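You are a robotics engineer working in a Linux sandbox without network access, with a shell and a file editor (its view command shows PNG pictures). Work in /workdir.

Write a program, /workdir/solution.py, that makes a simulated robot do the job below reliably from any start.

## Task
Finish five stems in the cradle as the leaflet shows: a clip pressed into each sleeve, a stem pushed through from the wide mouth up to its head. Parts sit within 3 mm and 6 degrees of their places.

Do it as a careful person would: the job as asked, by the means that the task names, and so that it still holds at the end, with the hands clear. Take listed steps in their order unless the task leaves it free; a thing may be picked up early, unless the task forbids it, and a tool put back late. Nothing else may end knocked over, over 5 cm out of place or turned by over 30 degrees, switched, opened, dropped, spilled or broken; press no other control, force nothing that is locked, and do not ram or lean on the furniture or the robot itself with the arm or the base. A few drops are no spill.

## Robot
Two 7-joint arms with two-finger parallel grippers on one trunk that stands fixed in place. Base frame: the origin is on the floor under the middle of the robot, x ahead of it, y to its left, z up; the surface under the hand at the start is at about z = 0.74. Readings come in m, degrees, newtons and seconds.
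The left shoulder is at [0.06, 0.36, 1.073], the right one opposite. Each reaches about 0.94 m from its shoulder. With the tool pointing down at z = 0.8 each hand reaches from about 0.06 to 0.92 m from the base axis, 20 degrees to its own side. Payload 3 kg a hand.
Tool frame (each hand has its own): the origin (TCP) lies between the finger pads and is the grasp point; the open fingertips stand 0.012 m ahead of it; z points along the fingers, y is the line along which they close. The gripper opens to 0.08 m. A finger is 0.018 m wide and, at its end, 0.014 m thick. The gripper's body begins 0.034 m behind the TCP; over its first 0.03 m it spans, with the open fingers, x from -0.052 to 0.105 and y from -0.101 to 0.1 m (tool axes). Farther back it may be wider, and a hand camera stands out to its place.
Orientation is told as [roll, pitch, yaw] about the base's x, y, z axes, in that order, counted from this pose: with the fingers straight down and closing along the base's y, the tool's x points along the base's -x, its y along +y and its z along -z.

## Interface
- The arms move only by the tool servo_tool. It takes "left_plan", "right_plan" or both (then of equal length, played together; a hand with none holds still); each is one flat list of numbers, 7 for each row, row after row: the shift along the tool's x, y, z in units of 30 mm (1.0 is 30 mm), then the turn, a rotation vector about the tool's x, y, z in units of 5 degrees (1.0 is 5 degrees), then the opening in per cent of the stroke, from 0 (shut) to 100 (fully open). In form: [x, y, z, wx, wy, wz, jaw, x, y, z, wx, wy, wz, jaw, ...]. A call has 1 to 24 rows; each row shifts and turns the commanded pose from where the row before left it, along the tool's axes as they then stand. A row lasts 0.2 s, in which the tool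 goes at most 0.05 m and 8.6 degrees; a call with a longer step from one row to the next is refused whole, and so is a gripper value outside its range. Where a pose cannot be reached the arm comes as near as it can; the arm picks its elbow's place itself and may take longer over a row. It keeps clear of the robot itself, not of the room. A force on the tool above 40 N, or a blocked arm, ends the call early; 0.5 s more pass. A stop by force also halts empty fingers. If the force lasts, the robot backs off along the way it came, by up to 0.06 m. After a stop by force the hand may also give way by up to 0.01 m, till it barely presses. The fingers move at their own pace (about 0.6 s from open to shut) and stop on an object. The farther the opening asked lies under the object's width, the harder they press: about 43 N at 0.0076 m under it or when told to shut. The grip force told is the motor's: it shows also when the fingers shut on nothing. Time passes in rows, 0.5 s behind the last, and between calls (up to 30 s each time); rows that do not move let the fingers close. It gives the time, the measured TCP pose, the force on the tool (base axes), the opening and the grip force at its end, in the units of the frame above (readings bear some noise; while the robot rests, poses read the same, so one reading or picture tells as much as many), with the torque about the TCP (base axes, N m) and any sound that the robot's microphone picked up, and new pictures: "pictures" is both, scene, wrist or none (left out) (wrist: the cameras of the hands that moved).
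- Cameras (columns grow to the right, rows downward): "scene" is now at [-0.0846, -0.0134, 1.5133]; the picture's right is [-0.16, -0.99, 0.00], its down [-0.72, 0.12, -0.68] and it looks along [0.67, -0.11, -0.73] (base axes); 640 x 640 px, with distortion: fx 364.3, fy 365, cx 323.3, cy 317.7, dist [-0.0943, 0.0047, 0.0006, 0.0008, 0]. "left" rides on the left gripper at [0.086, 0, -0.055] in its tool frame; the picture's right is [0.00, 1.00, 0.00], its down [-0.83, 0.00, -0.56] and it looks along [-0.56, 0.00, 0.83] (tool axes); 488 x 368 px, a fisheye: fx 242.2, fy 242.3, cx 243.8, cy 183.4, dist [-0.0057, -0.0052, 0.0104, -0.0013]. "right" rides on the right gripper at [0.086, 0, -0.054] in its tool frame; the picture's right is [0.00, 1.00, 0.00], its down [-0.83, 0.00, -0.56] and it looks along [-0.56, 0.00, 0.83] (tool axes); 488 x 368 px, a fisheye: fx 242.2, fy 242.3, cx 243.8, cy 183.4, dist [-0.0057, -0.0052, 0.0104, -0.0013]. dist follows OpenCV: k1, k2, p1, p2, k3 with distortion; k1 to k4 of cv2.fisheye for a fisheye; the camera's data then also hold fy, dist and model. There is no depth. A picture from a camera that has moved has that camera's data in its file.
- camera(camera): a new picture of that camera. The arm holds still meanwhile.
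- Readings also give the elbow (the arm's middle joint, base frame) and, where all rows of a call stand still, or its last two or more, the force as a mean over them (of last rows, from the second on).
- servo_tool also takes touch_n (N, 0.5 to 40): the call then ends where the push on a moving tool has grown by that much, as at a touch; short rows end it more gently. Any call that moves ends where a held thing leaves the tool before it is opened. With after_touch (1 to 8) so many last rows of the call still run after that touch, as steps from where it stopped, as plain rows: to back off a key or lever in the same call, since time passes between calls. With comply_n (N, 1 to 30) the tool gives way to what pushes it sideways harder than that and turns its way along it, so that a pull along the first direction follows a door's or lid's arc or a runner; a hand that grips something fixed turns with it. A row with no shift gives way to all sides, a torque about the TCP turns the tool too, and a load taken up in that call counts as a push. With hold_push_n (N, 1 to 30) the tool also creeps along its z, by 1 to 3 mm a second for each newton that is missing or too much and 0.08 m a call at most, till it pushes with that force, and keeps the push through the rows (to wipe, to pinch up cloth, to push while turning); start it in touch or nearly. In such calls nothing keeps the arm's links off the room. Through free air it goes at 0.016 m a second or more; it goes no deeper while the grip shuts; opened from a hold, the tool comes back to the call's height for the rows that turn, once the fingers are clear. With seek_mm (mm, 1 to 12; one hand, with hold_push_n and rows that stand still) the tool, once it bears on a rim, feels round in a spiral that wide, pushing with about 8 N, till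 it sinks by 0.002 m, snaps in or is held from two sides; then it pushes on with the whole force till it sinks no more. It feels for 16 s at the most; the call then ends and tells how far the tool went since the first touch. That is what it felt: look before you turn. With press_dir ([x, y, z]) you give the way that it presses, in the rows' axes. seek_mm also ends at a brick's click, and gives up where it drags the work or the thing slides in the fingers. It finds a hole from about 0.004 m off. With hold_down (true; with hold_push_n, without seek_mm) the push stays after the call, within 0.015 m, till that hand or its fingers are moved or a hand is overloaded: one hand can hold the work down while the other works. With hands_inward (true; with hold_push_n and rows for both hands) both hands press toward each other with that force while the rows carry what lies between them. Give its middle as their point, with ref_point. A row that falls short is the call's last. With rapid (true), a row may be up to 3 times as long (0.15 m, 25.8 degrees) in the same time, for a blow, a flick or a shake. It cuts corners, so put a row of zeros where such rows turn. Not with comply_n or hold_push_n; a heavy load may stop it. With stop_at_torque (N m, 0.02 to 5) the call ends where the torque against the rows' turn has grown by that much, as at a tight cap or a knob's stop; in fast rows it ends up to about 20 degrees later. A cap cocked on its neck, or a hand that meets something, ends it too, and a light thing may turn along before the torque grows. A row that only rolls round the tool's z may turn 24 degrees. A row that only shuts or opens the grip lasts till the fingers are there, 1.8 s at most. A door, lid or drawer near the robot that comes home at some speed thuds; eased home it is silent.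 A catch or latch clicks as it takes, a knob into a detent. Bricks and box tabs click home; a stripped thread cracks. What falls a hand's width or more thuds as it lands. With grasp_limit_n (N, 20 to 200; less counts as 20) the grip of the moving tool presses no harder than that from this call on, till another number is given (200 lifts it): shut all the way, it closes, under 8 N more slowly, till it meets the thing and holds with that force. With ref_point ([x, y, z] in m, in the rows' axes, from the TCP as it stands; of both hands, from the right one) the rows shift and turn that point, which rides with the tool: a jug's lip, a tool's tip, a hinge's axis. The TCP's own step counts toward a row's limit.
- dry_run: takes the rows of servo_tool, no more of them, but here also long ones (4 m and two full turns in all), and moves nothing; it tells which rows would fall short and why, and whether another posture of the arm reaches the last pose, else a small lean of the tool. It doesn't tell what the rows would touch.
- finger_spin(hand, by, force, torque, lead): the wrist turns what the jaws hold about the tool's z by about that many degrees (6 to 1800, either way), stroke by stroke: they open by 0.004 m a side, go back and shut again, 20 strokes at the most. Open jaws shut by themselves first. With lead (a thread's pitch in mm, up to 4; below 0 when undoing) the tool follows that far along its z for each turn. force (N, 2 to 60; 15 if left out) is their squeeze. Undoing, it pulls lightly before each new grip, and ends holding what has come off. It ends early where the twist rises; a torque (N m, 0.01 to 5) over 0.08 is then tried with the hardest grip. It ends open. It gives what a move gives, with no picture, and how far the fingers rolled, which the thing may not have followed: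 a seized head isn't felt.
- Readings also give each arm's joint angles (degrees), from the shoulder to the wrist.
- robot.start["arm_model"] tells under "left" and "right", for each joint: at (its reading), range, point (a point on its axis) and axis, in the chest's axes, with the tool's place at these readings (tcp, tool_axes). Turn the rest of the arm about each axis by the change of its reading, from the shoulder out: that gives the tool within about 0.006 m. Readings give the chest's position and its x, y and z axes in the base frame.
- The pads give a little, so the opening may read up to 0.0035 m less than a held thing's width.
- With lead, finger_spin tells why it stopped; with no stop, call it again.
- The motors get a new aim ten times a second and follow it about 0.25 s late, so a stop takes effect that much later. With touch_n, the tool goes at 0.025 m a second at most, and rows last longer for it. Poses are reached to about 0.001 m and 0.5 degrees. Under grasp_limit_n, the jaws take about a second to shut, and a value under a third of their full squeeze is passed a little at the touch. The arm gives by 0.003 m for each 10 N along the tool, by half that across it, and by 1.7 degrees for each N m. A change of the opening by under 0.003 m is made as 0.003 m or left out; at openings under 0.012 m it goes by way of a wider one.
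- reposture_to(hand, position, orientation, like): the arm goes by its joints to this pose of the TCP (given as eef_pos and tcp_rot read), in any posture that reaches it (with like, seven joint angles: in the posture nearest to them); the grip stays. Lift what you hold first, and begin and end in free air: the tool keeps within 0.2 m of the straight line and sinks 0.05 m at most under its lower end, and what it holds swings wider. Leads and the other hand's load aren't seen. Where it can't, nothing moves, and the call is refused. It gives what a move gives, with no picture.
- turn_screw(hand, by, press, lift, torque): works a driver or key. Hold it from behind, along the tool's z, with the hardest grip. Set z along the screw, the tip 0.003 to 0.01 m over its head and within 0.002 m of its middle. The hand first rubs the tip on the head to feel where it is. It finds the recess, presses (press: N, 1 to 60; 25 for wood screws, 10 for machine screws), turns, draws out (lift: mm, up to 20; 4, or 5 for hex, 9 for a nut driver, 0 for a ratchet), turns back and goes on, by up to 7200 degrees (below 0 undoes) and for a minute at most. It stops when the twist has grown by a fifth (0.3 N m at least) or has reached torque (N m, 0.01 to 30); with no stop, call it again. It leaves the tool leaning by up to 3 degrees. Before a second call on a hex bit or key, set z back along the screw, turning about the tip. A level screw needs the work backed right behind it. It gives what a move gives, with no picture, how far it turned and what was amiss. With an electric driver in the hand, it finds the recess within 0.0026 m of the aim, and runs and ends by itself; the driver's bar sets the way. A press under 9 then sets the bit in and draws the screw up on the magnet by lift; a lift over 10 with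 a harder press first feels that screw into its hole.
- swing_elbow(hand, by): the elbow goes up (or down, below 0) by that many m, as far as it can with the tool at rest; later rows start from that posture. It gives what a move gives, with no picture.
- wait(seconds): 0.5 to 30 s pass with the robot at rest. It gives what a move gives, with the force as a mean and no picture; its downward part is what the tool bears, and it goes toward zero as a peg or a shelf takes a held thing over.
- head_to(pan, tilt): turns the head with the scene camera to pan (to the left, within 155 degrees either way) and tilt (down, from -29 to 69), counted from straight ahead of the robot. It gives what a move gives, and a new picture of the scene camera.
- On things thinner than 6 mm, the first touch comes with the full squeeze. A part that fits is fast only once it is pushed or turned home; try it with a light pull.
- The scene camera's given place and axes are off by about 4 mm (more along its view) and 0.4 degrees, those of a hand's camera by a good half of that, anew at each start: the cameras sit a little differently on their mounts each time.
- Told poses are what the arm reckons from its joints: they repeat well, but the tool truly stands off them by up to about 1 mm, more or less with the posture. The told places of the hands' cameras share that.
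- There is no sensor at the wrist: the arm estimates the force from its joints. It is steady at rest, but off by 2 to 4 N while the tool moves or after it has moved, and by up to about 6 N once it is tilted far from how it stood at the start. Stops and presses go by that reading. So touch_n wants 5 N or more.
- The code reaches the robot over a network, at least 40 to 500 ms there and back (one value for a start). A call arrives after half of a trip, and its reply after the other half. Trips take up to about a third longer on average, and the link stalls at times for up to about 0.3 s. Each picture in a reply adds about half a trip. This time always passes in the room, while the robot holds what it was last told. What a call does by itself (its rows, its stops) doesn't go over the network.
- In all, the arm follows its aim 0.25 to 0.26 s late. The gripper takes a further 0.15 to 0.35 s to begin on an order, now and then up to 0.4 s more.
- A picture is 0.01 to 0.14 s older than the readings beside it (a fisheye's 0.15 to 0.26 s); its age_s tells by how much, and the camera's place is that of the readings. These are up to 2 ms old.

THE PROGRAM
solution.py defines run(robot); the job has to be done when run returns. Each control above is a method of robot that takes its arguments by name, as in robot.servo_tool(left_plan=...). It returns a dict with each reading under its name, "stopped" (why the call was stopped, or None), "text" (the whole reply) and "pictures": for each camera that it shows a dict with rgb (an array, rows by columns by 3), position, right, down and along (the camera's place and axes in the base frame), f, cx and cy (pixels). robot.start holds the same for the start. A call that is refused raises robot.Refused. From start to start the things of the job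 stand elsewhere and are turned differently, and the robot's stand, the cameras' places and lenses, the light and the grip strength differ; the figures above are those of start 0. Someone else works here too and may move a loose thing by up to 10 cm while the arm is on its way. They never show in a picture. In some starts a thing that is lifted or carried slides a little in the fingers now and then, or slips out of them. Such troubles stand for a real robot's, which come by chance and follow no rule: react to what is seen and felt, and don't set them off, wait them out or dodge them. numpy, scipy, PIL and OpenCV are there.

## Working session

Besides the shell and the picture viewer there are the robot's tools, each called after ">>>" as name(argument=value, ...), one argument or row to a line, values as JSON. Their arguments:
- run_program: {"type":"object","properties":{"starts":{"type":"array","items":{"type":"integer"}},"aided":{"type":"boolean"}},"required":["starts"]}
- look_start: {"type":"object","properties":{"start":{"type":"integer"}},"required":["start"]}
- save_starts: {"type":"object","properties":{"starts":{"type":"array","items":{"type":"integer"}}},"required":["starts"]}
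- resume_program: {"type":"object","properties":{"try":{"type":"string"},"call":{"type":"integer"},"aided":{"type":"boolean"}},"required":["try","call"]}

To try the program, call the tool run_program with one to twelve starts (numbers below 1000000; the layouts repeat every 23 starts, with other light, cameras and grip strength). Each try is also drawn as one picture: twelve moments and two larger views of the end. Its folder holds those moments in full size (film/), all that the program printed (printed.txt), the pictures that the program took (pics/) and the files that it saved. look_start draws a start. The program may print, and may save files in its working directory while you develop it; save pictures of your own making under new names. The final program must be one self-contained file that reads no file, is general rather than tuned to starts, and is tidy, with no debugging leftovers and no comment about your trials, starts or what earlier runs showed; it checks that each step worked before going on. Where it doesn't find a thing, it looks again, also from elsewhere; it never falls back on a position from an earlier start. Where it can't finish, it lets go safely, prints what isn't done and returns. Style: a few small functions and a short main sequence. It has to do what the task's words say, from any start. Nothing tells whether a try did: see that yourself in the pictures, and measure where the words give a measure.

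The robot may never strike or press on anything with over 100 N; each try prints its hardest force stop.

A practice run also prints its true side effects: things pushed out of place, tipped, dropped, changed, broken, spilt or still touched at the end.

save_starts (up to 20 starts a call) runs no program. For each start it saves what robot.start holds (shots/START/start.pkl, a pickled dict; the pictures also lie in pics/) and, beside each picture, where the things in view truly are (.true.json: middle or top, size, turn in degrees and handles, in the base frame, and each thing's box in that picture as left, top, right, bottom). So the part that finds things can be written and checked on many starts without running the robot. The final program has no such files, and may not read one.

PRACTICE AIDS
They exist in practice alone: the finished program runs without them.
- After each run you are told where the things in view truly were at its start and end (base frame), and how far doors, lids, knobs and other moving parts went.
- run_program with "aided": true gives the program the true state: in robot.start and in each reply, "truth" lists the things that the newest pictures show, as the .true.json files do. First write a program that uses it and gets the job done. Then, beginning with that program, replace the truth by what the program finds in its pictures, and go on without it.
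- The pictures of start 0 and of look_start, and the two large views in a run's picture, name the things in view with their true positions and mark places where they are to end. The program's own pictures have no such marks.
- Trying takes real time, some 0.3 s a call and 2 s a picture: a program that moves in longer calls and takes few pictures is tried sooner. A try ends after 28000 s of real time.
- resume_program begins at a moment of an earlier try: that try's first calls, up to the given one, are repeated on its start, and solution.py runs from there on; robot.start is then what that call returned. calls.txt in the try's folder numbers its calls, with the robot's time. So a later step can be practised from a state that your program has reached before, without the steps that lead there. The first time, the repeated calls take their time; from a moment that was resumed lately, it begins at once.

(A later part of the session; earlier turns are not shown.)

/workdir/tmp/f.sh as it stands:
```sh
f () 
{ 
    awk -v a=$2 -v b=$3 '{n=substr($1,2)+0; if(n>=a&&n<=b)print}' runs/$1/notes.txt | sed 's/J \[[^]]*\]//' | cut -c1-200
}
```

>>> run_program(
  starts=[8,9,11,12,13,16,17,18],
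  aided=true,
)

```text
start 8: the program ran to its end; ended at 1291 s after 755 calls; force stops 0; side effects: none; picture: runs/049_start8/film.png
truly, at the start (base frame, m): bare sleeve middle [0.606, 0.125, 0.748], turned -49.0 degrees; bare stem middle [0.82, -0.242, 0.755], turned -15.0 degrees; bare sleeve middle [0.685, 0.191, 0.748], turned 92.0 degrees; bare stem middle [0.808, -0.276, 0.755], turned -17.0 degrees; bare sleeve middle [0.816, 0.138, 0.748], turned -48.0 degrees; bare stem middle [0.797, -0.31, 0.755], turned -18.0 degrees; bare sleeve middle [0.742, 0.187, 0.748], turned -119.0 degrees; bare stem middle [0.786, -0.344, 0.755], turned -19.0 degrees; bare sleeve middle [0.764, 0.306, 0.748], turned 101.0 degrees; bare stem middle [0.775, -0.378, 0.755], turned -21.0 degrees; roller clip middle [0.671, -0.219, 0.742], turned -113.0 degrees; clip bar middle [0.597, -0.017, 0.746], turned -90.0 degrees; tied white cord middle [0.625, -0.302, 0.744]; tied white cord middle [0.614, -0.332, 0.744]; tied white cord middle [0.637, -0.269, 0.745]; tied white cord middle [0.649, -0.236, 0.745]
truly, at the end (base frame, m): bare sleeve middle [0.725, -0.066, 0.776], turned 91.0 degrees; bare stem middle [0.86, -0.015, 0.774], turned 91.0 degrees; bare sleeve middle [0.815, -0.066, 0.776], turned 90.0 degrees; bare stem middle [0.815, -0.015, 0.774], turned 90.0 degrees; bare sleeve middle [0.86, -0.066, 0.776], turned 91.0 degrees; bare stem middle [0.77, -0.015, 0.774], turned 91.0 degrees; bare sleeve middle [0.77, -0.066, 0.776], turned 90.0 degrees; bare stem middle [0.724, -0.015, 0.774], turned 91.0 degrees; bare sleeve middle [0.68, -0.066, 0.776], turned 90.0 degrees; bare stem middle [0.68, -0.015, 0.774], turned 90.0 degrees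; roller clip middle [0.725, -0.064, 0.784], turned 91.0 degrees; roller clip middle [0.77, -0.064, 0.784], turned 90.0 degrees; roller clip middle [0.68, -0.064, 0.784], turned 90.0 degrees; roller clip middle [0.86, -0.064, 0.784], turned 92.0 degrees; roller clip middle [0.815, -0.064, 0.784], turned 90.0 degrees; flat brown box right back ear middle [0.604, 0.6, 0.741], turned to 0.0 degrees (shut 90.0, open 0.0)
truly, parts that move: flat brown box right back ear turns from 90 (shut) to 0 (open) degrees: 0 at the start, 0 to 0 on the way, 0 at the end; flat brown box right lid wing turns from 90 (shut) to 0 (open) degrees: 0 at the start, 0 to 0 on the way, 0 at the end; flat brown box right side turns from 90 (shut) to 0 (open) degrees: 0 at the start, 0 to 0 on the way, 0 at the end; white tip turns from 0 (shut) to 90 (open) degrees: 3 at the start, 3 to 3 on the way, 3 at the end; white tip turns from 0 (shut) to 90 (open) degrees: 8 at the start, 8 to 8 on the way, 8 at the end; flat brown box lid flap turns from 90 (shut) to 0 (open) degrees: 0 at the start, 0 to 0 on the way, 0 at the end; white tip turns from 0 (shut) to 90 (open) degrees: 4 at the start, -23.2 to 9.3 on the way, -0.8 at the end; flat brown box lid turns from 90 (shut) to 0 (open) degrees: 0 at the start, 0 to 0 on the way, 0 at the end
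[755] ## real 1696

start 9: the program ran to its end; ended at 1396 s after 764 calls; force stops 0; side effects: none; picture: runs/049_start9/film.png
truly, at the start (base frame, m): bare sleeve middle [0.649, 0.406, 0.748], turned 54.0 degrees; bare stem middle [0.755, -0.111, 0.755], turned -21.0 degrees; bare sleeve middle [0.693, 0.273, 0.748], turned -95.0 degrees; bare stem middle [0.74, -0.144, 0.755], turned -23.0 degrees; bare sleeve middle [0.798, 0.28, 0.748], turned -102.0 degrees; bare stem middle [0.726, -0.176, 0.755], turned -24.0 degrees; bare sleeve middle [0.605, 0.258, 0.748], turned -23.0 degrees; bare stem middle [0.711, -0.209, 0.755], turned -25.0 degrees; bare sleeve middle [0.859, 0.231, 0.748], turned -86.0 degrees; bare stem middle [0.696, -0.242, 0.755], turned -27.0 degrees; roller clip middle [0.649, 0.181, 0.742], turned 78.0 degrees; roller clip middle [0.615, -0.046, 0.742], turned 98.0 degrees; tied white cord middle [0.555, -0.15, 0.744]; tied white cord middle [0.542, -0.179, 0.74]; stem rest middle [0.738, -0.182, 0.746], turned -114.0 degrees; tied white cord middle [0.57, -0.119, 0.744]
truly, at the end (base frame, m): bare sleeve middle [0.68, 0.034, 0.776], turned 90.0 degrees; bare stem middle [0.861, 0.085, 0.774], turned 90.0 degrees; bare sleeve middle [0.815, 0.034, 0.776], turned 91.0 degrees; bare stem middle [0.77, 0.085, 0.774], turned 90.0 degrees; bare sleeve middle [0.77, 0.034, 0.776], turned 91.0 degrees; bare stem middle [0.815, 0.085, 0.774], turned 91.0 degrees; bare sleeve middle [0.86, 0.034, 0.776], turned 90.0 degrees; bare stem middle [0.724, 0.085, 0.774], turned 90.0 degrees; bare sleeve middle [0.725, 0.034, 0.776], turned 90.0 degrees; bare stem middle [0.679, 0.085, 0.774], turned 90.0 degrees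; roller clip middle [0.815, 0.036, 0.784], turned 91.0 degrees; roller clip middle [0.77, 0.036, 0.784], turned 90.0 degrees; roller clip middle [0.68, 0.036, 0.784], turned 89.0 degrees; roller clip middle [0.86, 0.036, 0.784], turned 90.0 degrees; roller clip middle [0.725, 0.036, 0.784], turned 91.0 degrees; flat brown box right lid wing middle [0.614, 0.601, 0.741], turned to 0.0 degrees (shut 90.0, open 0.0)
truly, parts that move: white tip turns from 0 (shut) to 90 (open) degrees: -5 at the start, -5 to -5 on the way, -5 at the end; white tip turns from 0 (shut) to 90 (open) degrees: 8 at the start, 8 to 8 on the way, 8 at the end; white tip turns from 0 (shut) to 90 (open) degrees: 3 at the start, 3 to 3 on the way, 3 at the end; white tip turns from 0 (shut) to 90 (open) degrees: -7 at the start, -7 to -7 on the way, -7 at the end; white tip turns from 0 (shut) to 90 (open) degrees: 4 at the start, 4 to 4 on the way, 4 at the end; flat brown box right lid wing turns from 90 (shut) to 0 (open) degrees: 0 at the start, 0 to 0 on the way, 0 at the end; flat brown box lid flap turns from 90 (shut) to 0 (open) degrees: 0 at the start, 0 to 0 on the way, 0 at the end; white tip turns from 0 (shut) to 90 (open) degrees: 4 at the start, -30.3 to 7.7 on the way, -0.9 at the end
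[764] ## real 1695

start 11: the program ran to its end; ended at 1313 s after 784 calls; force stops 0; side effects: none; picture: runs/049_start11/film.png
truly, at the start (base frame, m): bare sleeve middle [0.766, 0.336, 0.748], turned -93.0 degrees; bare stem middle [0.789, -0.151, 0.755], turned -4.0 degrees; bare sleeve middle [0.847, 0.326, 0.748], turned 51.0 degrees; bare stem middle [0.784, -0.187, 0.755], turned -6.0 degrees; bare sleeve middle [0.59, 0.34, 0.748], turned 36.0 degrees; bare stem middle [0.78, -0.222, 0.755], turned -7.0 degrees; bare sleeve middle [0.732, 0.261, 0.748], turned 19.0 degrees; bare stem middle [0.776, -0.258, 0.755], turned -8.0 degrees; bare sleeve middle [0.882, 0.213, 0.748], turned 128.0 degrees; bare stem middle [0.772, -0.293, 0.755], turned -10.0 degrees; roller clip middle [0.648, 0.288, 0.742], turned -7.0 degrees; roller clip middle [0.563, 0.155, 0.742], turned 100.0 degrees; tied white cord middle [0.625, -0.148, 0.745]; tied white cord middle [0.62, -0.179, 0.745]; tied white cord middle [0.615, -0.214, 0.745]; tied white cord middle [0.61, -0.249, 0.744]
truly, at the end (base frame, m): bare sleeve middle [0.77, 0.034, 0.776], turned 90.0 degrees; bare stem middle [0.859, 0.085, 0.774], turned 91.0 degrees; bare sleeve middle [0.68, 0.034, 0.776], turned 90.0 degrees; bare stem middle [0.77, 0.085, 0.774], turned 90.0 degrees; bare sleeve middle [0.725, 0.034, 0.776], turned 90.0 degrees; bare stem middle [0.726, 0.085, 0.774], turned 90.0 degrees; bare sleeve middle [0.815, 0.033, 0.776], turned 90.0 degrees; bare stem middle [0.815, 0.084, 0.774], turned 89.0 degrees; bare sleeve middle [0.86, 0.034, 0.776], turned 91.0 degrees; bare stem middle [0.679, 0.085, 0.774], turned 90.0 degrees; roller clip middle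 [0.815, 0.035, 0.784], turned 91.0 degrees; roller clip middle [0.68, 0.036, 0.784], turned 90.0 degrees; roller clip middle [0.86, 0.036, 0.784], turned 91.0 degrees; roller clip middle [0.726, 0.032, 0.786], turned 96.0 degrees; roller clip middle [0.77, 0.036, 0.784], turned 90.0 degrees; flat brown box right lid wing middle [0.615, 0.6, 0.741], turned to 0.0 degrees (shut 90.0, open 0.0)
truly, parts that move: white tip turns from 0 (shut) to 90 (open) degrees: -5 at the start, -5 to -5 on the way, -5 at the end; white tip turns from 0 (shut) to 90 (open) degrees: 8 at the start, 8 to 8 on the way, 8 at the end; white tip turns from 0 (shut) to 90 (open) degrees: 3 at the start, 3 to 3 on the way, 3 at the end; white tip turns from 0 (shut) to 90 (open) degrees: -7 at the start, -7 to -7 on the way, -7 at the end; white tip turns from 0 (shut) to 90 (open) degrees: 4 at the start, 4 to 4 on the way, 4 at the end; flat brown box right lid wing turns from 90 (shut) to 0 (open) degrees: 0 at the start, 0 to 0 on the way, 0 at the end; flat brown box right back ear turns from 90 (shut) to 0 (open) degrees: 0 at the start, 0 to 0 on the way, 0 at the end; flat brown box lid flap turns from 90 (shut) to 0 (open) degrees: 0 at the start, 0 to 0 on the way, 0 at the end
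[784] ## real 1659

start 12: the program ran to its end; ended at 2378 s after 1584 calls; force stops 1, the hardest at 40 N; side effects: none; picture: runs/049_start12/film.png
truly, at the start (base frame, m): bare sleeve middle [0.68, 0.217, 0.748], turned -18.0 degrees; bare stem middle [0.72, -0.197, 0.755], turned -17.0 degrees; bare sleeve middle [0.79, 0.237, 0.748], turned 11.0 degrees; bare stem middle [0.708, -0.231, 0.755], turned -19.0 degrees; bare sleeve middle [0.817, 0.33, 0.748], turned -77.0 degrees; bare stem middle [0.696, -0.265, 0.755], turned -20.0 degrees; bare sleeve middle [0.804, 0.164, 0.748], turned 16.0 degrees; bare stem middle [0.684, -0.298, 0.755], turned -21.0 degrees; bare sleeve middle [0.88, 0.195, 0.748], turned 118.0 degrees; bare stem middle [0.671, -0.332, 0.755], turned -23.0 degrees; roller clip middle [0.706, 0.16, 0.742], turned 77.0 degrees; roller clip middle [0.627, 0.003, 0.742], turned 89.0 degrees; roller clip middle [0.588, 0.215, 0.742], turned -64.0 degrees; tied white cord middle [0.537, -0.219, 0.74]; tied white cord middle [0.549, -0.187, 0.744]; tied white cord middle [0.528, -0.251, 0.733]
truly, at the end (base frame, m): bare sleeve middle [0.725, -0.067, 0.776], turned 90.0 degrees; bare stem middle [0.72, -0.197, 0.755], turned -17.0 degrees; bare sleeve middle [0.68, -0.067, 0.776], turned 90.0 degrees; bare stem middle [0.708, -0.231, 0.755], turned -19.0 degrees; bare sleeve middle [0.77, -0.067, 0.776], turned 90.0 degrees; bare stem middle [0.696, -0.265, 0.755], turned -20.0 degrees; bare sleeve middle [0.86, -0.066, 0.776], turned 90.0 degrees; bare stem middle [0.684, -0.298, 0.755], turned -21.0 degrees; bare sleeve middle [0.815, -0.067, 0.776], turned 90.0 degrees; bare stem middle [0.671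, -0.332, 0.755], turned -23.0 degrees; roller clip middle [0.815, -0.065, 0.784], turned 90.0 degrees; roller clip middle [0.77, -0.065, 0.784], turned 89.0 degrees; roller clip middle [0.567, 0.154, 0.742], turned 90.0 degrees; roller clip middle [0.725, -0.065, 0.784], turned 90.0 degrees; roller clip middle [0.86, -0.064, 0.784], turned 90.0 degrees; flat brown box right back ear middle [0.604, 0.6, 0.741], turned to 0.0 degrees (shut 90.0, open 0.0)
truly, parts that move: white tip turns from 0 (shut) to 90 (open) degrees: 8 at the start, 4 to 8 on the way, 4 at the end; white tip turns from 0 (shut) to 90 (open) degrees: 8 at the start, 8 to 8 on the way, 8 at the end; white tip turns from 0 (shut) to 90 (open) degrees: 3 at the start, 3 to 3 on the way, 3 at the end; white tip turns from 0 (shut) to 90 (open) degrees: -7 at the start, -7 to -7 on the way, -7 at the end; white tip turns from 0 (shut) to 90 (open) degrees: 4 at the start, 4 to 4 on the way, 4 at the end; flat brown box right back ear turns from 90 (shut) to 0 (open) degrees: 0 at the start, 0 to 0 on the way, 0 at the end; flat brown box lid flap turns from 90 (shut) to 0 (open) degrees: 0 at the start, 0 to 0 on the way, 0 at the end; flat brown box left lid wing turns from 90 (shut) to 0 (open) degrees: 0 at the start, 0 to 0 on the way, 0 at the end
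[166] ## MISHAP in seat_sleeve
[208] ## MISHAP in seat_sleeve
[484] ## MISHAP in press_clip
[568] ## MISHAP in press_clip
[651] ## MISHAP in press_clip
[733] ## MISHAP in press_clip
[820] ## MISHAP in press_clip
[905] ## MISHAP in press_clip
[985] ## MISHAP in press_clip
[1068] ## MISHAP in press_clip
[1150] ## MISHAP in press_clip
[1234] ## MISHAP in press_clip
[1315] ## MISHAP in press_clip
[1401] ## MISHAP in press_clip
[1479] ## MISHAP in press_clip
[1568] ## MISHAP in press_clip
Not finished: the clip step keeps going wrong. Not in place: 1 clip(s), 5 stem(s).
[1584] ## real 2428

start 13: the program ran to its end; ended at 1558 s after 901 calls; force stops 0; side effects: th clip1 on the floor; th bar was pushed out of place; picture: runs/049_start13/film.png
truly, at the start (base frame, m): bare sleeve middle [0.606, 0.25, 0.748], turned 10.0 degrees; bare stem middle [0.814, -0.148, 0.755], turned 2.0 degrees; bare sleeve middle [0.729, 0.238, 0.748], turned -99.0 degrees; bare stem middle [0.814, -0.184, 0.755], turned 0.0 degrees; bare sleeve middle [0.695, 0.317, 0.748], turned -165.0 degrees; bare stem middle [0.813, -0.219, 0.755], turned -1.0 degrees; bare sleeve middle [0.84, 0.34, 0.748], turned 110.0 degrees; bare stem middle [0.813, -0.255, 0.755], turned -2.0 degrees; bare sleeve middle [0.578, 0.333, 0.748], turned 138.0 degrees; bare stem middle [0.812, -0.291, 0.755], turned -4.0 degrees; clip bar middle [0.597, 0.083, 0.746], turned -90.0 degrees; tied white cord middle [0.646, -0.264, 0.744]; tied white cord middle [0.648, -0.229, 0.745]; tied white cord middle [0.645, -0.296, 0.744]; tied white cord middle [0.649, -0.194, 0.745]; tied white cord middle [0.651, -0.162, 0.745]
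truly, at the end (base frame, m): bare sleeve middle [0.68, 0.033, 0.776], turned 90.0 degrees; bare stem middle [0.814, -0.148, 0.755], turned 2.0 degrees; bare sleeve middle [0.77, 0.033, 0.776], turned 90.0 degrees; bare stem middle [0.814, -0.184, 0.755], turned 0.0 degrees; bare sleeve middle [0.724, 0.033, 0.776], turned 90.0 degrees; bare stem middle [0.813, -0.219, 0.755], turned -1.0 degrees; bare sleeve middle [0.815, 0.033, 0.776], turned 90.0 degrees; bare stem middle [0.813, -0.255, 0.755], turned -2.0 degrees; bare sleeve middle [0.86, 0.034, 0.776], turned 90.0 degrees; bare stem middle [0.812, -0.291, 0.755], turned -4.0 degrees; roller clip middle [0.815, 0.035, 0.784], turned 90.0 degrees; roller clip middle [0.724, 0.035, 0.784], turned 90.0 degrees; roller clip middle [0.77, 0.035, 0.784], turned 90.0 degrees; roller clip middle [0.86, 0.036, 0.784], turned 90.0 degrees; flat brown box right lid wing middle [0.614, 0.601, 0.741], turned to 0.0 degrees (shut 90.0, open 0.0); flat brown box right back ear middle [0.604, 0.7, 0.741], turned to 0.0 degrees (shut 90.0, open 0.0)
truly, parts that move: flat brown box right lid wing turns from 90 (shut) to 0 (open) degrees: 0 at the start, 0 to 0 on the way, 0 at the end; flat brown box right back ear turns from 90 (shut) to 0 (open) degrees: 0 at the start, 0 to 0 on the way, 0 at the end; flat brown box lid flap turns from 90 (shut) to 0 (open) degrees: 0 at the start, 0 to 0 on the way, 0 at the end; white tip turns from 0 (shut) to 90 (open) degrees: -5 at the start, -5 to 4 on the way, 4 at the end; flat brown box lid turns from 90 (shut) to 0 (open) degrees: 0 at the start, 0 to 0 on the way, 0 at the end; flat brown box left lid wing turns from 90 (shut) to 0 (open) degrees: 0 at the start, 0 to 0 on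 the way, 0 at the end; flat brown box back wall turns from 90 (shut) to 0 (open) degrees: -0 at the start, -0 to -0 on the way, -0 at the end; flat brown box right side turns from 90 (shut) to 0 (open) degrees: 0 at the start, 0 to 0 on the way, 0 at the end
Not finished: no clip could be taken. Not in place: 1 clip(s), 5 stem(s).
[901] ## real 1701

start 16: the program ran to its end; ended at 1525 s after 735 calls; force stops 0; side effects: none; picture: runs/049_start16/film.png
truly, at the start (base frame, m): bare sleeve middle [0.668, 0.295, 0.748], turned -68.0 degrees; bare stem middle [0.829, -0.14, 0.755], turned -2.0 degrees; bare sleeve middle [0.817, 0.376, 0.748], turned -1.0 degrees; bare stem middle [0.826, -0.176, 0.755], turned -4.0 degrees; bare sleeve middle [0.678, 0.411, 0.748], turned 59.0 degrees; bare stem middle [0.823, -0.212, 0.755], turned -5.0 degrees; bare sleeve middle [0.868, 0.275, 0.748], turned -95.0 degrees; bare stem middle [0.82, -0.248, 0.755], turned -6.0 degrees; bare sleeve middle [0.564, 0.292, 0.748], turned -92.0 degrees; bare stem middle [0.817, -0.283, 0.755], turned -8.0 degrees; roller clip middle [0.562, 0.2, 0.742], turned -92.0 degrees; tied white cord middle [0.661, -0.175, 0.745]; tied white cord middle [0.657, -0.21, 0.745]; tied white cord middle [0.665, -0.143, 0.745]; clip bar middle [0.597, 0.083, 0.746], turned -90.0 degrees; tied white cord middle [0.654, -0.245, 0.744]
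truly, at the end (base frame, m): bare sleeve middle [0.86, 0.034, 0.776], turned 90.0 degrees; bare stem middle [0.86, 0.085, 0.774], turned 90.0 degrees; bare sleeve middle [0.815, 0.034, 0.776], turned 90.0 degrees; bare stem middle [0.816, 0.085, 0.774], turned 90.0 degrees; bare sleeve middle [0.77, 0.034, 0.776], turned 91.0 degrees; bare stem middle [0.725, 0.085, 0.774], turned 90.0 degrees; bare sleeve middle [0.68, 0.034, 0.776], turned 90.0 degrees; bare stem middle [0.769, 0.085, 0.774], turned 91.0 degrees; bare sleeve middle [0.725, 0.034, 0.776], turned 91.0 degrees; bare stem middle [0.68, 0.085, 0.774], turned 90.0 degrees; roller clip middle [0.86, 0.036, 0.784], turned 90.0 degrees; roller clip middle [0.68, 0.036, 0.784], turned 90.0 degrees; roller clip middle [0.77, 0.036, 0.784], turned 91.0 degrees; roller clip middle [0.725, 0.036, 0.784], turned 90.0 degrees; roller clip middle [0.815, 0.036, 0.784], turned 91.0 degrees; flat brown box right lid wing middle [0.614, 0.601, 0.741], turned to 0.0 degrees (shut 90.0, open 0.0)
truly, parts that move: flat brown box right lid wing turns from 90 (shut) to 0 (open) degrees: 0 at the start, 0 to 0 on the way, 0 at the end; flat brown box right back ear turns from 90 (shut) to 0 (open) degrees: 0 at the start, 0 to 0 on the way, 0 at the end; white tip turns from 0 (shut) to 90 (open) degrees: -5 at the start, -5 to -5 on the way, -5 at the end; white tip turns from 0 (shut) to 90 (open) degrees: 8 at the start, 8 to 8 on the way, 8 at the end; white tip turns from 0 (shut) to 90 (open) degrees: 4 at the start, -28.6 to 12.9 on the way, -0 at the end; flat brown box lid flap turns from 90 (shut) to 0 (open) degrees: 0 at the start, 0 to 0 on the way, 0 at the end; flat brown box lid turns from 90 (shut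) to 0 (open) degrees: 0 at the start, 0 to 0 on the way, 0 at the end; flat brown box left lid wing turns from 90 (shut) to 0 (open) degrees: 0 at the start, 0 to 0 on the way, 0 at the end
[735] ## real 1836

start 17: the program ran to its end; ended at 1234 s after 755 calls; force stops 0; side effects: none; picture: runs/049_start17/film.png
truly, at the start (base frame, m): bare sleeve middle [0.847, 0.317, 0.748], turned -169.0 degrees; bare stem middle [0.777, -0.137, 0.755], turned -7.0 degrees; bare sleeve middle [0.856, 0.215, 0.748], turned 14.0 degrees; bare stem middle [0.77, -0.173, 0.755], turned -9.0 degrees; bare sleeve middle [0.656, 0.387, 0.748], turned 111.0 degrees; bare stem middle [0.764, -0.208, 0.755], turned -10.0 degrees; bare sleeve middle [0.7, 0.254, 0.748], turned -92.0 degrees; bare stem middle [0.758, -0.243, 0.755], turned -11.0 degrees; bare sleeve middle [0.598, 0.241, 0.748], turned 150.0 degrees; bare stem middle [0.751, -0.278, 0.755], turned -13.0 degrees; roller clip middle [0.639, 0.188, 0.742], turned -9.0 degrees; clip bar middle [0.597, 0.083, 0.746], turned -90.0 degrees; tied white cord middle [0.599, -0.19, 0.745]; tied white cord middle [0.592, -0.224, 0.744]; tied white cord middle [0.606, -0.155, 0.745]; tied white cord middle [0.586, -0.256, 0.744]
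truly, at the end (base frame, m): bare sleeve middle [0.725, 0.033, 0.776], turned 90.0 degrees; bare stem middle [0.86, 0.085, 0.774], turned 90.0 degrees; bare sleeve middle [0.68, 0.034, 0.776], turned 90.0 degrees; bare stem middle [0.814, 0.085, 0.774], turned 90.0 degrees; bare sleeve middle [0.815, 0.034, 0.776], turned 90.0 degrees; bare stem middle [0.769, 0.085, 0.774], turned 91.0 degrees; bare sleeve middle [0.77, 0.034, 0.776], turned 91.0 degrees; bare stem middle [0.724, 0.085, 0.774], turned 90.0 degrees; bare sleeve middle [0.86, 0.034, 0.776], turned 90.0 degrees; bare stem middle [0.679, 0.085, 0.774], turned 90.0 degrees; roller clip middle [0.86, 0.036, 0.784], turned 90.0 degrees; roller clip middle [0.725, 0.035, 0.784], turned 91.0 degrees; roller clip middle [0.77, 0.036, 0.784], turned 91.0 degrees; roller clip middle [0.68, 0.036, 0.784], turned 90.0 degrees; roller clip middle [0.815, 0.036, 0.784], turned 90.0 degrees; flat brown box right lid wing middle [0.614, 0.601, 0.741], turned to 0.0 degrees (shut 90.0, open 0.0)
truly, parts that move: flat brown box right lid wing turns from 90 (shut) to 0 (open) degrees: 0 at the start, 0 to 0 on the way, 0 at the end; flat brown box right back ear turns from 90 (shut) to 0 (open) degrees: 0 at the start, 0 to 0 on the way, 0 at the end; white tip turns from 0 (shut) to 90 (open) degrees: -5 at the start, -5 to -5 on the way, -5 at the end; white tip turns from 0 (shut) to 90 (open) degrees: 8 at the start, 8 to 8 on the way, 8 at the end; white tip turns from 0 (shut) to 90 (open) degrees: 3 at the start, 3 to 3 on the way, 3 at the end; white tip turns from 0 (shut) to 90 (open) degrees: -7 at the start, -7 to -7 on the way, -7 at the end; white tip turns from 0 (shut) to 90 (open) degrees: 4 at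 the start, 4 to 4 on the way, 4 at the end; white tip turns from 0 (shut) to 90 (open) degrees: 4 at the start, -26.1 to 4.4 on the way, 0.3 at the end
[755] ## real 1584

start 18: the program ran to its end; ended at 2092 s after 1580 calls; force stops 3, the hardest at 40 N; side effects: none; picture: runs/049_start18/film.png
truly, at the start (base frame, m): bare sleeve middle [0.807, 0.313, 0.748], turned 1.0 degrees; bare stem middle [0.828, -0.153, 0.755], turned 3.0 degrees; bare sleeve middle [0.588, 0.361, 0.748], turned 156.0 degrees; bare stem middle [0.829, -0.189, 0.755], turned 1.0 degrees; bare sleeve middle [0.888, 0.397, 0.748], turned 146.0 degrees; bare stem middle [0.829, -0.225, 0.755], turned 0.0 degrees; bare sleeve middle [0.719, 0.333, 0.748], turned -98.0 degrees; bare stem middle [0.829, -0.26, 0.755], turned -1.0 degrees; bare sleeve middle [0.848, -0.078, 0.748], turned -30.0 degrees; bare stem middle [0.83, -0.296, 0.755], turned -3.0 degrees; roller clip middle [0.555, 0.237, 0.742], turned -20.0 degrees; roller clip middle [0.636, -0.004, 0.742], turned -66.0 degrees; tied white cord middle [0.665, -0.17, 0.745]; tied white cord middle [0.664, -0.202, 0.745]; tied white cord middle [0.664, -0.237, 0.745]; tied white cord middle [0.663, -0.272, 0.744]
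truly, at the end (base frame, m): bare sleeve middle [0.68, 0.033, 0.776], turned 90.0 degrees; bare stem middle [0.828, -0.153, 0.755], turned 3.0 degrees; bare sleeve middle [0.815, 0.034, 0.776], turned 90.0 degrees; bare stem middle [0.829, -0.189, 0.755], turned 1.0 degrees; bare sleeve middle [0.727, 0.033, 0.777], turned 90.0 degrees; bare stem middle [0.829, -0.225, 0.755], turned 0.0 degrees; bare sleeve middle [0.86, 0.034, 0.776], turned 90.0 degrees; bare stem middle [0.829, -0.26, 0.755], turned -1.0 degrees; bare sleeve middle [0.77, 0.033, 0.776], turned 90.0 degrees; bare stem middle [0.83, -0.296, 0.755], turned -3.0 degrees; roller clip middle [0.836, 0.194, 0.742], turned 6.0 degrees; roller clip middle [0.815, 0.036, 0.784], turned 90.0 degrees; roller clip middle [0.86, 0.036, 0.784], turned 91.0 degrees; roller clip middle [0.77, 0.035, 0.784], turned 91.0 degrees; roller clip middle [0.704, 0.052, 0.767], turned 169.0 degrees; flat brown box right lid wing middle [0.614, 0.601, 0.741], turned to 0.0 degrees (shut 90.0, open 0.0)
truly, parts that move: white tip turns from 0 (shut) to 90 (open) degrees: -5 at the start, -5 to -5 on the way, -5 at the end; white tip turns from 0 (shut) to 90 (open) degrees: 8 at the start, 8 to 8 on the way, 8 at the end; white tip turns from 0 (shut) to 90 (open) degrees: 3 at the start, 3 to 3 on the way, 3 at the end; white tip turns from 0 (shut) to 90 (open) degrees: 4 at the start, 4 to 4 on the way, 4 at the end; white tip turns from 0 (shut) to 90 (open) degrees: 4 at the start, 4 to 4 on the way, 4 at the end; white tip turns from 0 (shut) to 90 (open) degrees: -7 at the start, -7 to -7 on the way, -7 at the end; flat brown box right lid wing turns from 90 (shut) to 0 (open) degrees: 0 at the start, 0 to 0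 on the way, 0 at the end; flat brown box right back ear turns from 90 (shut) to 0 (open) degrees: 0 at the start, 0 to 0 on the way, 0 at the end
[43] ## MISHAP in seat_sleeve
[356] ## MISHAP in press_clip
[510] ## MISHAP in press_clip
[591] ## MISHAP in press_clip
[677] ## MISHAP in press_clip
[756] ## MISHAP in press_clip
[842] ## MISHAP in press_clip
[923] ## MISHAP in press_clip
[998] ## MISHAP in press_clip
[1075] ## MISHAP in press_clip
[1154] ## MISHAP in press_clip
[1237] ## MISHAP in press_clip
[1325] ## MISHAP in press_clip
[1406] ## MISHAP in press_clip
[1485] ## MISHAP in press_clip
[1572] ## MISHAP in press_clip
Not finished: the clip step keeps going wrong. Not in place: 2 clip(s), 5 stem(s).
[1580] ## real 2285
```

```bash
cd /workdir; . tmp/f.sh; g(){ grep "##" runs/$1/notes.txt | awk -v a=$2 -v b=$3 '{n=substr($1,2)+0; if(n>=a&&n<=b)print}' | cut -c1-170; }; declare -f g >> tmp/f.sh; g 049_start11 150 420 | grep -v "inspect\|take"; grep "## END roller" runs/049_start11/notes.txt
```

```text
[154] ## in_hand sleeve [769.7  33.9 805.5] 90 s0.64 err [-0.3 -0.1 -0.5] -0 shift [-0.  1.  0.] 0s
[161] ## seat_sleeve [np.float64(33.5)]sleeve [770.1  33.7 775.5] 90 s0.53 err [ 0.1  0.7 -0.5] 1 true [770.  33. 776.] 95s
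[165] ## plan 0.6 left [-90.  25.  -0.] o80 -> sleeve [570.  233.7 747.9] 60 0s
[181] ## plan 0.5 right [90. 25.  0.] o80 -> GOAL [726.1  33.8 775.5] 90 0s
[186] ## plan 0.5 right [90. 25.  0.] o80 -> GOAL [726.1  33.8 775.5] 90 0s
[200] ## in_hand sleeve [724.2  34.1 806.6] 90 s0.53 err [ 0.2  0.1 -0.4] -0 shift [-0.   0.9  0. ] 0s
[209] ## seat_sleeve [np.float64(33.5)]sleeve [725.5  32.7 775.5] 90 s0.53 err [ 0.5 -0.3 -0.5] -0 true [725.  33. 776.] 115s
[214] ## plan 1.9 left [90. 25.  0.] o80 -> GOAL [861.1  33.5 775.5] 90 0s
[223] ## in_hand sleeve [860.1  33.6 806.2] 90 s0.59 err [ 0.1 -0.4 -0.8] -0 shift [0.  0.7 0. ] 0s
[238] ## seat_sleeve [np.float64(33.5)]sleeve [860.6  33.4 775.5] 90 s0.63 err [ 0.6  0.4 -0.5] -0 true [860.  33. 776.] 69s
[242] ## plan 0.3 left [90. 30.  0.] o19 -> GOAL [860.7  35.3 785.5] 90 0s
[254] ## in_hand clip [851.8  35.1 800.5] 90 s0.84 err [-0.2  0.1 -0.5] -0 shift [-0.  -0.6  0. ] 0s
[261] ## press True [861.1  35.  801. ]
[263] ## press_clip snap [861.1  33.5 775.5] 66s
[267] ## plan 0.1 left [-90.  20.   0.] o19 -> GOAL [680.2  34.5 785.5] 90 0s
[277] ## in_hand clip [683.2  33.2 800.8] 90 s0.76 err [-0.8  0.2 -0.2] -0 shift [0.  0.8 0. ] 0s
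[286] ## press True [678.3  34.8 800.6]
[288] ## press_clip snap [681.1  33.9 775.5] 54s
[292] ## plan 0.5 left [90. 20.  0.] o19 -> GOAL [815.5  35.3 785.5] 90 0s
[302] ## in_hand clip [812.6  34.3 802.2] 90 s0.84 err [-0.4  0.3  0.2] -1 shift [-0.   0.4 -0. ] 0s
[310] ## press True [818.7  35.2 800.1]
[312] ## press_clip snap [816.1  33.6 775.5] 58s
[316] ## plan 0.5 right [90. 20.  0.] o19 -> GOAL [770.1  35.6 785.5] 90 0s
[321] ## plan 0.5 right [90. 20.  0.] o19 -> GOAL [770.1  35.6 785.5] 90 0s
[336] ## in_hand clip [765.7  36.3 800.5] 90 s0.85 err [-0.3  0.3 -0.5] -0 shift [0. 0. 0.] 0s
[344] ## press True [772.9  35.6 801.3]
[346] ## press_clip snap [771.1  33.7 775.5] 86s
[350] ## plan 0.5 left [90. 20.  0.] o19 -> GOAL [725.5  34.6 785.5] 90 0s
[355] ## plan 0.4 left [90. 35.  0.] o19 -> GOAL [725.5  34.6 785.5] 90 0s
[363] ## in_hand clip [712.5  35.1 800.7] 90 s0.58 err [ 0.5  0.1 -0.3] -0 shift [ 0.   0.2 -0. ] 0s
[373] ## press True [725.8  34.5 800.8]
[375] ## press_clip snap [726.1  33.8 775.5] 69s
[378] ## check_sleeves [[-0.1, 0.4], [-0.3, 0.5], [0.0, 1.0], [-1.0, 0.5], [-1.3, 0.9]] 7s
[386] ## choose_stem n5 mid [ 772.9 -293.9  755. ] -10.0 s0.73 level True true [ 789 -151  755] y-4 t0 | [ 784 -187  755] y-6 t0 | [ 780 -222  755] y-7 t0 | [ 776 -258  7
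[398] ## set_aside True 37s
[405] ## choose_stem n5 mid [ 776.5 -258.6  755. ] -7.9 s0.73 level True true [ 789 -151  755] y-4 t0 | [ 784 -187  755] y-6 t0 | [ 780 -222  755] y-7 t0 | [ 776 -258  75
[418] ## set_aside True 24s
[784] ## END roller clip [860  36 784] y91 t0 | [815  35 784] y91 t0 | [770  36 784] y90 t0 | [726  32 786] y96 t13 | [680  36 784] y90 t0
```

```bash
cd /workdir && . tmp/f.sh; g 049_start12 130 660 | cut -c1-150
```

```text
[131] ## inspect sleeve [570.6 153.8 747.9] 30 s0.61 err [ 0.6 -0.2 -0.1] -0 right 13s
[131] ## plan 1.3 right [90. 25.  0.] o80 -> GOAL [770.6 -66.5 775.5] 90 0s
[140] ## take True gap 67.8 16s
[143] ## in_hand sleeve [771.9 -66.6 804.5] 90 s0.69 err [0.9 0.4 1.5] -0 shift [ 0.  -0.6  0. ] 0s
[154] ## seat_sleeve [np.float64(-66.5)]sleeve [769.  -66.6 775.5] 90 s0.58 err [-1.   0.4 -0.5] -0 true [770. -67. 776.] 110s
[158] ## inspect sleeve [697.4 277.4 747.9] -14 s0.73 err [-0.6  0.4 -0.1] -0 left 11s
[158] ## plan 0.5 left [90. 25.  0.] o80 -> GOAL [725.6 -66.5 775.5] 90 0s
[165] ## take True gap 67.8 16s
[166] ## MISHAP in seat_sleeve
[179] ## check_sleeves [[0.7, 0.5], [-0.2, 0.1], [-0.1, 1.6], None, None] 15s
[179] ## recover  31s
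[183] ## inspect sleeve [790.2 235.9 747.9] 11 s0.70 err [ 0.2 -1.1 -0.1] -0 left 15s
[183] ## plan 0.6 left [-90.  25.  -0.] o80 -> sleeve [570.  153.5 747.9] 30 0s
[188] ## take True gap 67.8 17s
[196] ## inspect sleeve [569.5 154.7 747.9] 30 s0.71 err [-0.5  0.7 -0.1] -0 left 6s
[196] ## plan 0.5 right [90. 25.  0.] o80 -> GOAL [725.6 -66.5 775.5] 90 0s
[200] ## inspect sleeve [570.1 154.3 747.9] 29 s0.63 err [ 0.1  0.3 -0.1] -1 right 17s
[200] ## plan 0.5 right [90. 25.  0.] o80 -> GOAL [725.6 -66.5 775.5] 90 0s
[207] ## take True gap 67.8 29s
[208] ## MISHAP in seat_sleeve
[216] ## check_sleeves [[0.7, 0.5], [-0.2, 0.1], [-0.1, 1.6], None, None] 15s
[216] ## recover  29s
[219] ## inspect sleeve [700.1 214.2 747.9] -62 s0.54 err [ 0.1  0.2 -0.1] 0 right 7s
[219] ## plan 0.5 left [90. 25.  0.] o80 -> GOAL [725.6 -66.5 775.5] 90 0s
[224] ## inspect sleeve [699.3 214.3 747.9] -62 s0.72 err [-0.7  0.3 -0.1] 0 left 21s
[224] ## plan 0.5 left [90. 25.  0.] o80 -> GOAL [725.6 -66.5 775.5] 90 0s
[229] ## take True gap 67.8 15s
[233] ## in_hand sleeve [725.  -66.5 802.4] 90 s0.68 err [-0.  -0.5 -0.6] -0 shift [0.  0.6 0. ] 0s
[248] ## seat_sleeve [np.float64(-66.5)]sleeve [725.1 -66.4 775.5] 91 s0.61 err [ 0.1 -0.4 -0.5] 1 true [725. -66. 776.] 96s
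[251] ## inspect sleeve [639.9  64.1 747.9] 72 s0.58 err [ 0.9  0.1 -3.1] 0 left 7s
[251] ## plan 1.7 left [90. 25.  0.] o80 -> GOAL [680.6 -66.5 775.5] 90 0s
[258] ## take True gap 68.3 19s
[261] ## in_hand sleeve [677.3 -66.4 802.4] 90 s0.56 err [-1.7 -0.4 -3.6] 2 shift [-0.   2.3 -0. ] 0s
[273] ## seat_sleeve [np.float64(-66.5)]sleeve [680.3 -66.8 775.5] 90 s0.60 err [ 0.3  0.2 -0.5] 0 true [680. -67. 776.] 62s
[278] ## inspect clip [ 865.5 -179.   742.5] 37 s0.63 err [ 0.5 -0.   0.5] 0 right 18s
[278] ## plan 2.6 right [90. 35.  0.] o19 -> GOAL [860.1 -64.  785.5] 90 0s
[284] ## take True gap 10.4 14s
[287] ## in_hand clip [846.3 -63.5 801.7] 90 s0.73 err [ 0.3  0.5 -0.3] 0 shift [-0.   0.2  0. ] 0s
[297] ## press True [860.3 -63.1 801.3]
[299] ## press_clip snap [860.6 -66.6 775.5] 68s
[303] ## inspect clip [772.3 115.7 742.5] -100 s0.65 err [ 0.3 -0.3  0.5] -0 right 10s
[303] ## plan 0.1 left [-180.   20.    0.] o15 -> clip [570.  153.5 742.5] 0 1s
[308] ## inspect clip [772.6 116.  742.5] -100 s0.67 err [0.6 0.  0.5] -0 left 20s
[308] ## plan 0.1 left [-180.   20.    0.] o15 -> clip [570.  153.5 742.5] 0 0s
[315] ## take True gap 6.4 22s
[325] ## inspect clip [570.5 153.2 742.5] -2 s0.75 err [0.5 0.2 0.5] -1 left 11s
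[325] ## plan 0.1 right [90. 20.  0.] o19 -> GOAL [815.5 -64.8 785.5] 90 0s
[330] ## inspect clip [569.8 153.  742.5] -1 s0.64 err [-0.2  0.   0.5] 0 right 18s
[330] ## plan 0.1 right [90. 20.  0.] o19 -> GOAL [815.5 -64.8 785.5] 90 0s
[337] ## take True gap 10.5 15s
[340] ## in_hand clip [811.9 -65.5 802. ] 90 s0.71 err [-0.1  0.5 -0. ] 0 shift [-0.   0.3 -0. ] 0s
[349] ## press True [817.9 -64.9 800.8]
[351] ## press_clip snap [815.6 -66.6 775.5] 159s
[355] ## inspect clip [706.2 160.  742.5] 77 s0.62 err [0.2 0.  0.5] -0 right 10s
[355] ## plan 0.1 left [90. 20.  0.] o19 -> GOAL [769.  -64.7 785.5] 90 0s
[360] ## inspect clip [706.5 160.4 742.5] 78 s0.72 err [0.5 0.4 0.5] 1 left 10s
[360] ## plan 0.1 left [90. 20.  0.] o19 -> GOAL [769.  -64.7 785.5] 90 0s
[366] ## take True gap 10.5 8s
[369] ## in_hand clip [765.6 -65.9 802.9] 90 s0.78 err [ 0.6  0.1 -0.1] 1 shift [-0.  -0.4 -0. ] 0s
[379] ## press True [771.6 -65.6 800.5]
[381] ## press_clip snap [770.6 -66.5 775.5] 48s
[385] ## inspect clip [588.5 214.8 742.5] -63 s0.76 err [ 0.5 -0.2  0.5] 1 left 6s
[385] ## plan 0.1 left [90. 20.  0.] o19 -> GOAL [725.  -64.5 785.5] 91 0s
[393] ## take True gap 10.5 13s
[397] ## in_hand clip [722.  -65.7 803.4] 91 s0.86 err [ 0.  -0.7  0.4] 1 shift [ 0. -1. -0.] 0s
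[407] ## press True [726.9 -65.  799.7]
[409] ## press_clip snap [725.6 -66.5 775.5] 40s
[413] ## inspect clip [627.5   2.6 742.5] 90 s0.68 err [ 0.5 -0.4  0.5] 1 left 5s
[413] ## plan 0.5 right [-90.  20.   0.] o19 -> GOAL [680.3 -64.9 785.5] 90 0s
[418] ## inspect clip [627.2   2.2 742.5] 89 s0.64 err [ 0.2 -0.8  0.5] -0 right 12s
[418] ## plan 0.5 right [-90.  20.   0.] o19 -> GOAL [680.3 -64.9 785.5] 90 0s
[425] ## take True gap 10.5 10s
[428] ## in_hand clip [682.3 -64.4 800.8] 90 s0.78 err [ 0.3 -0.4 -0.2] -1 shift [-0.   0.3  0. ] 0s
[438] ## press False [678.8 -64.6 800.5]
[447] ## press False [679.6 -65.3 800.4]
[460] ## press False [676.7 -65.2 800.4]
[470] ## press False [678.7 -64.  800.1]
[483] ## press False [679.2 -66.3 800.5]
[484] ## MISHAP in press_clip
[496] ## check_sleeves [[0.7, 0.5], [-0.2, 0.1], [-0.1, 1.6], [0.1, 0.6], [-0.3, 0.3]] 4s
[496] ## recover  15s
[501] ## inspect clip [573.  154.3 742.5] 90 s0.72 err [-0.   0.3  0.5] 0 left 9s
[501] ## plan 0.1 left [90. 20.  0.] o19 -> GOAL [680.3 -64.9 785.5] 90 0s
[506] ## take True gap 10.5 7s
[509] ## in_hand clip [677.2 -64.8 801.6] 90 s0.86 err [0.2 0.2 0.6] 0 shift [0.  0.1 0. ] 0s
[517] ## press False [683.6 -65.4 800.5]
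[529] ## press False [683.8 -65.7 800.3]
[541] ## press False [682.3 -66.  800.6]
[554] ## press False [683.3 -63.8 800.8]
[567] ## press False [683.1 -67.1 800.6]
[568] ## MISHAP in press_clip
[582] ## check_sleeves [[0.7, 0.5], [-0.2, 0.1], [-0.1, 1.6], [0.1, 0.6], [-0.3, 0.3]] 5s
[582] ## recover  18s
[586] ## inspect clip [568.2 153.  742.5] 91 s0.71 err [0.2 0.  0.5] 1 left 5s
[586] ## plan 0.1 left [90. 20.  0.] o19 -> GOAL [680.3 -64.9 785.5] 90 0s
[592] ## take True gap 10.5 6s
[595] ## in_hand clip [676.1 -64.3 801.1] 90 s0.91 err [ 0.1 -0.3  0.1] 0 shift [-0.   0.4  0. ] 0s
[606] ## press False [683.4 -65.  800.5]
[615] ## press False [683.8 -65.3 800.5]
[627] ## press False [681.5 -65.6 800.4]
[640] ## press False [683.8 -64.3 800.6]
[650] ## press False [682.7 -66.7 800.6]
[651] ## MISHAP in press_clip
```

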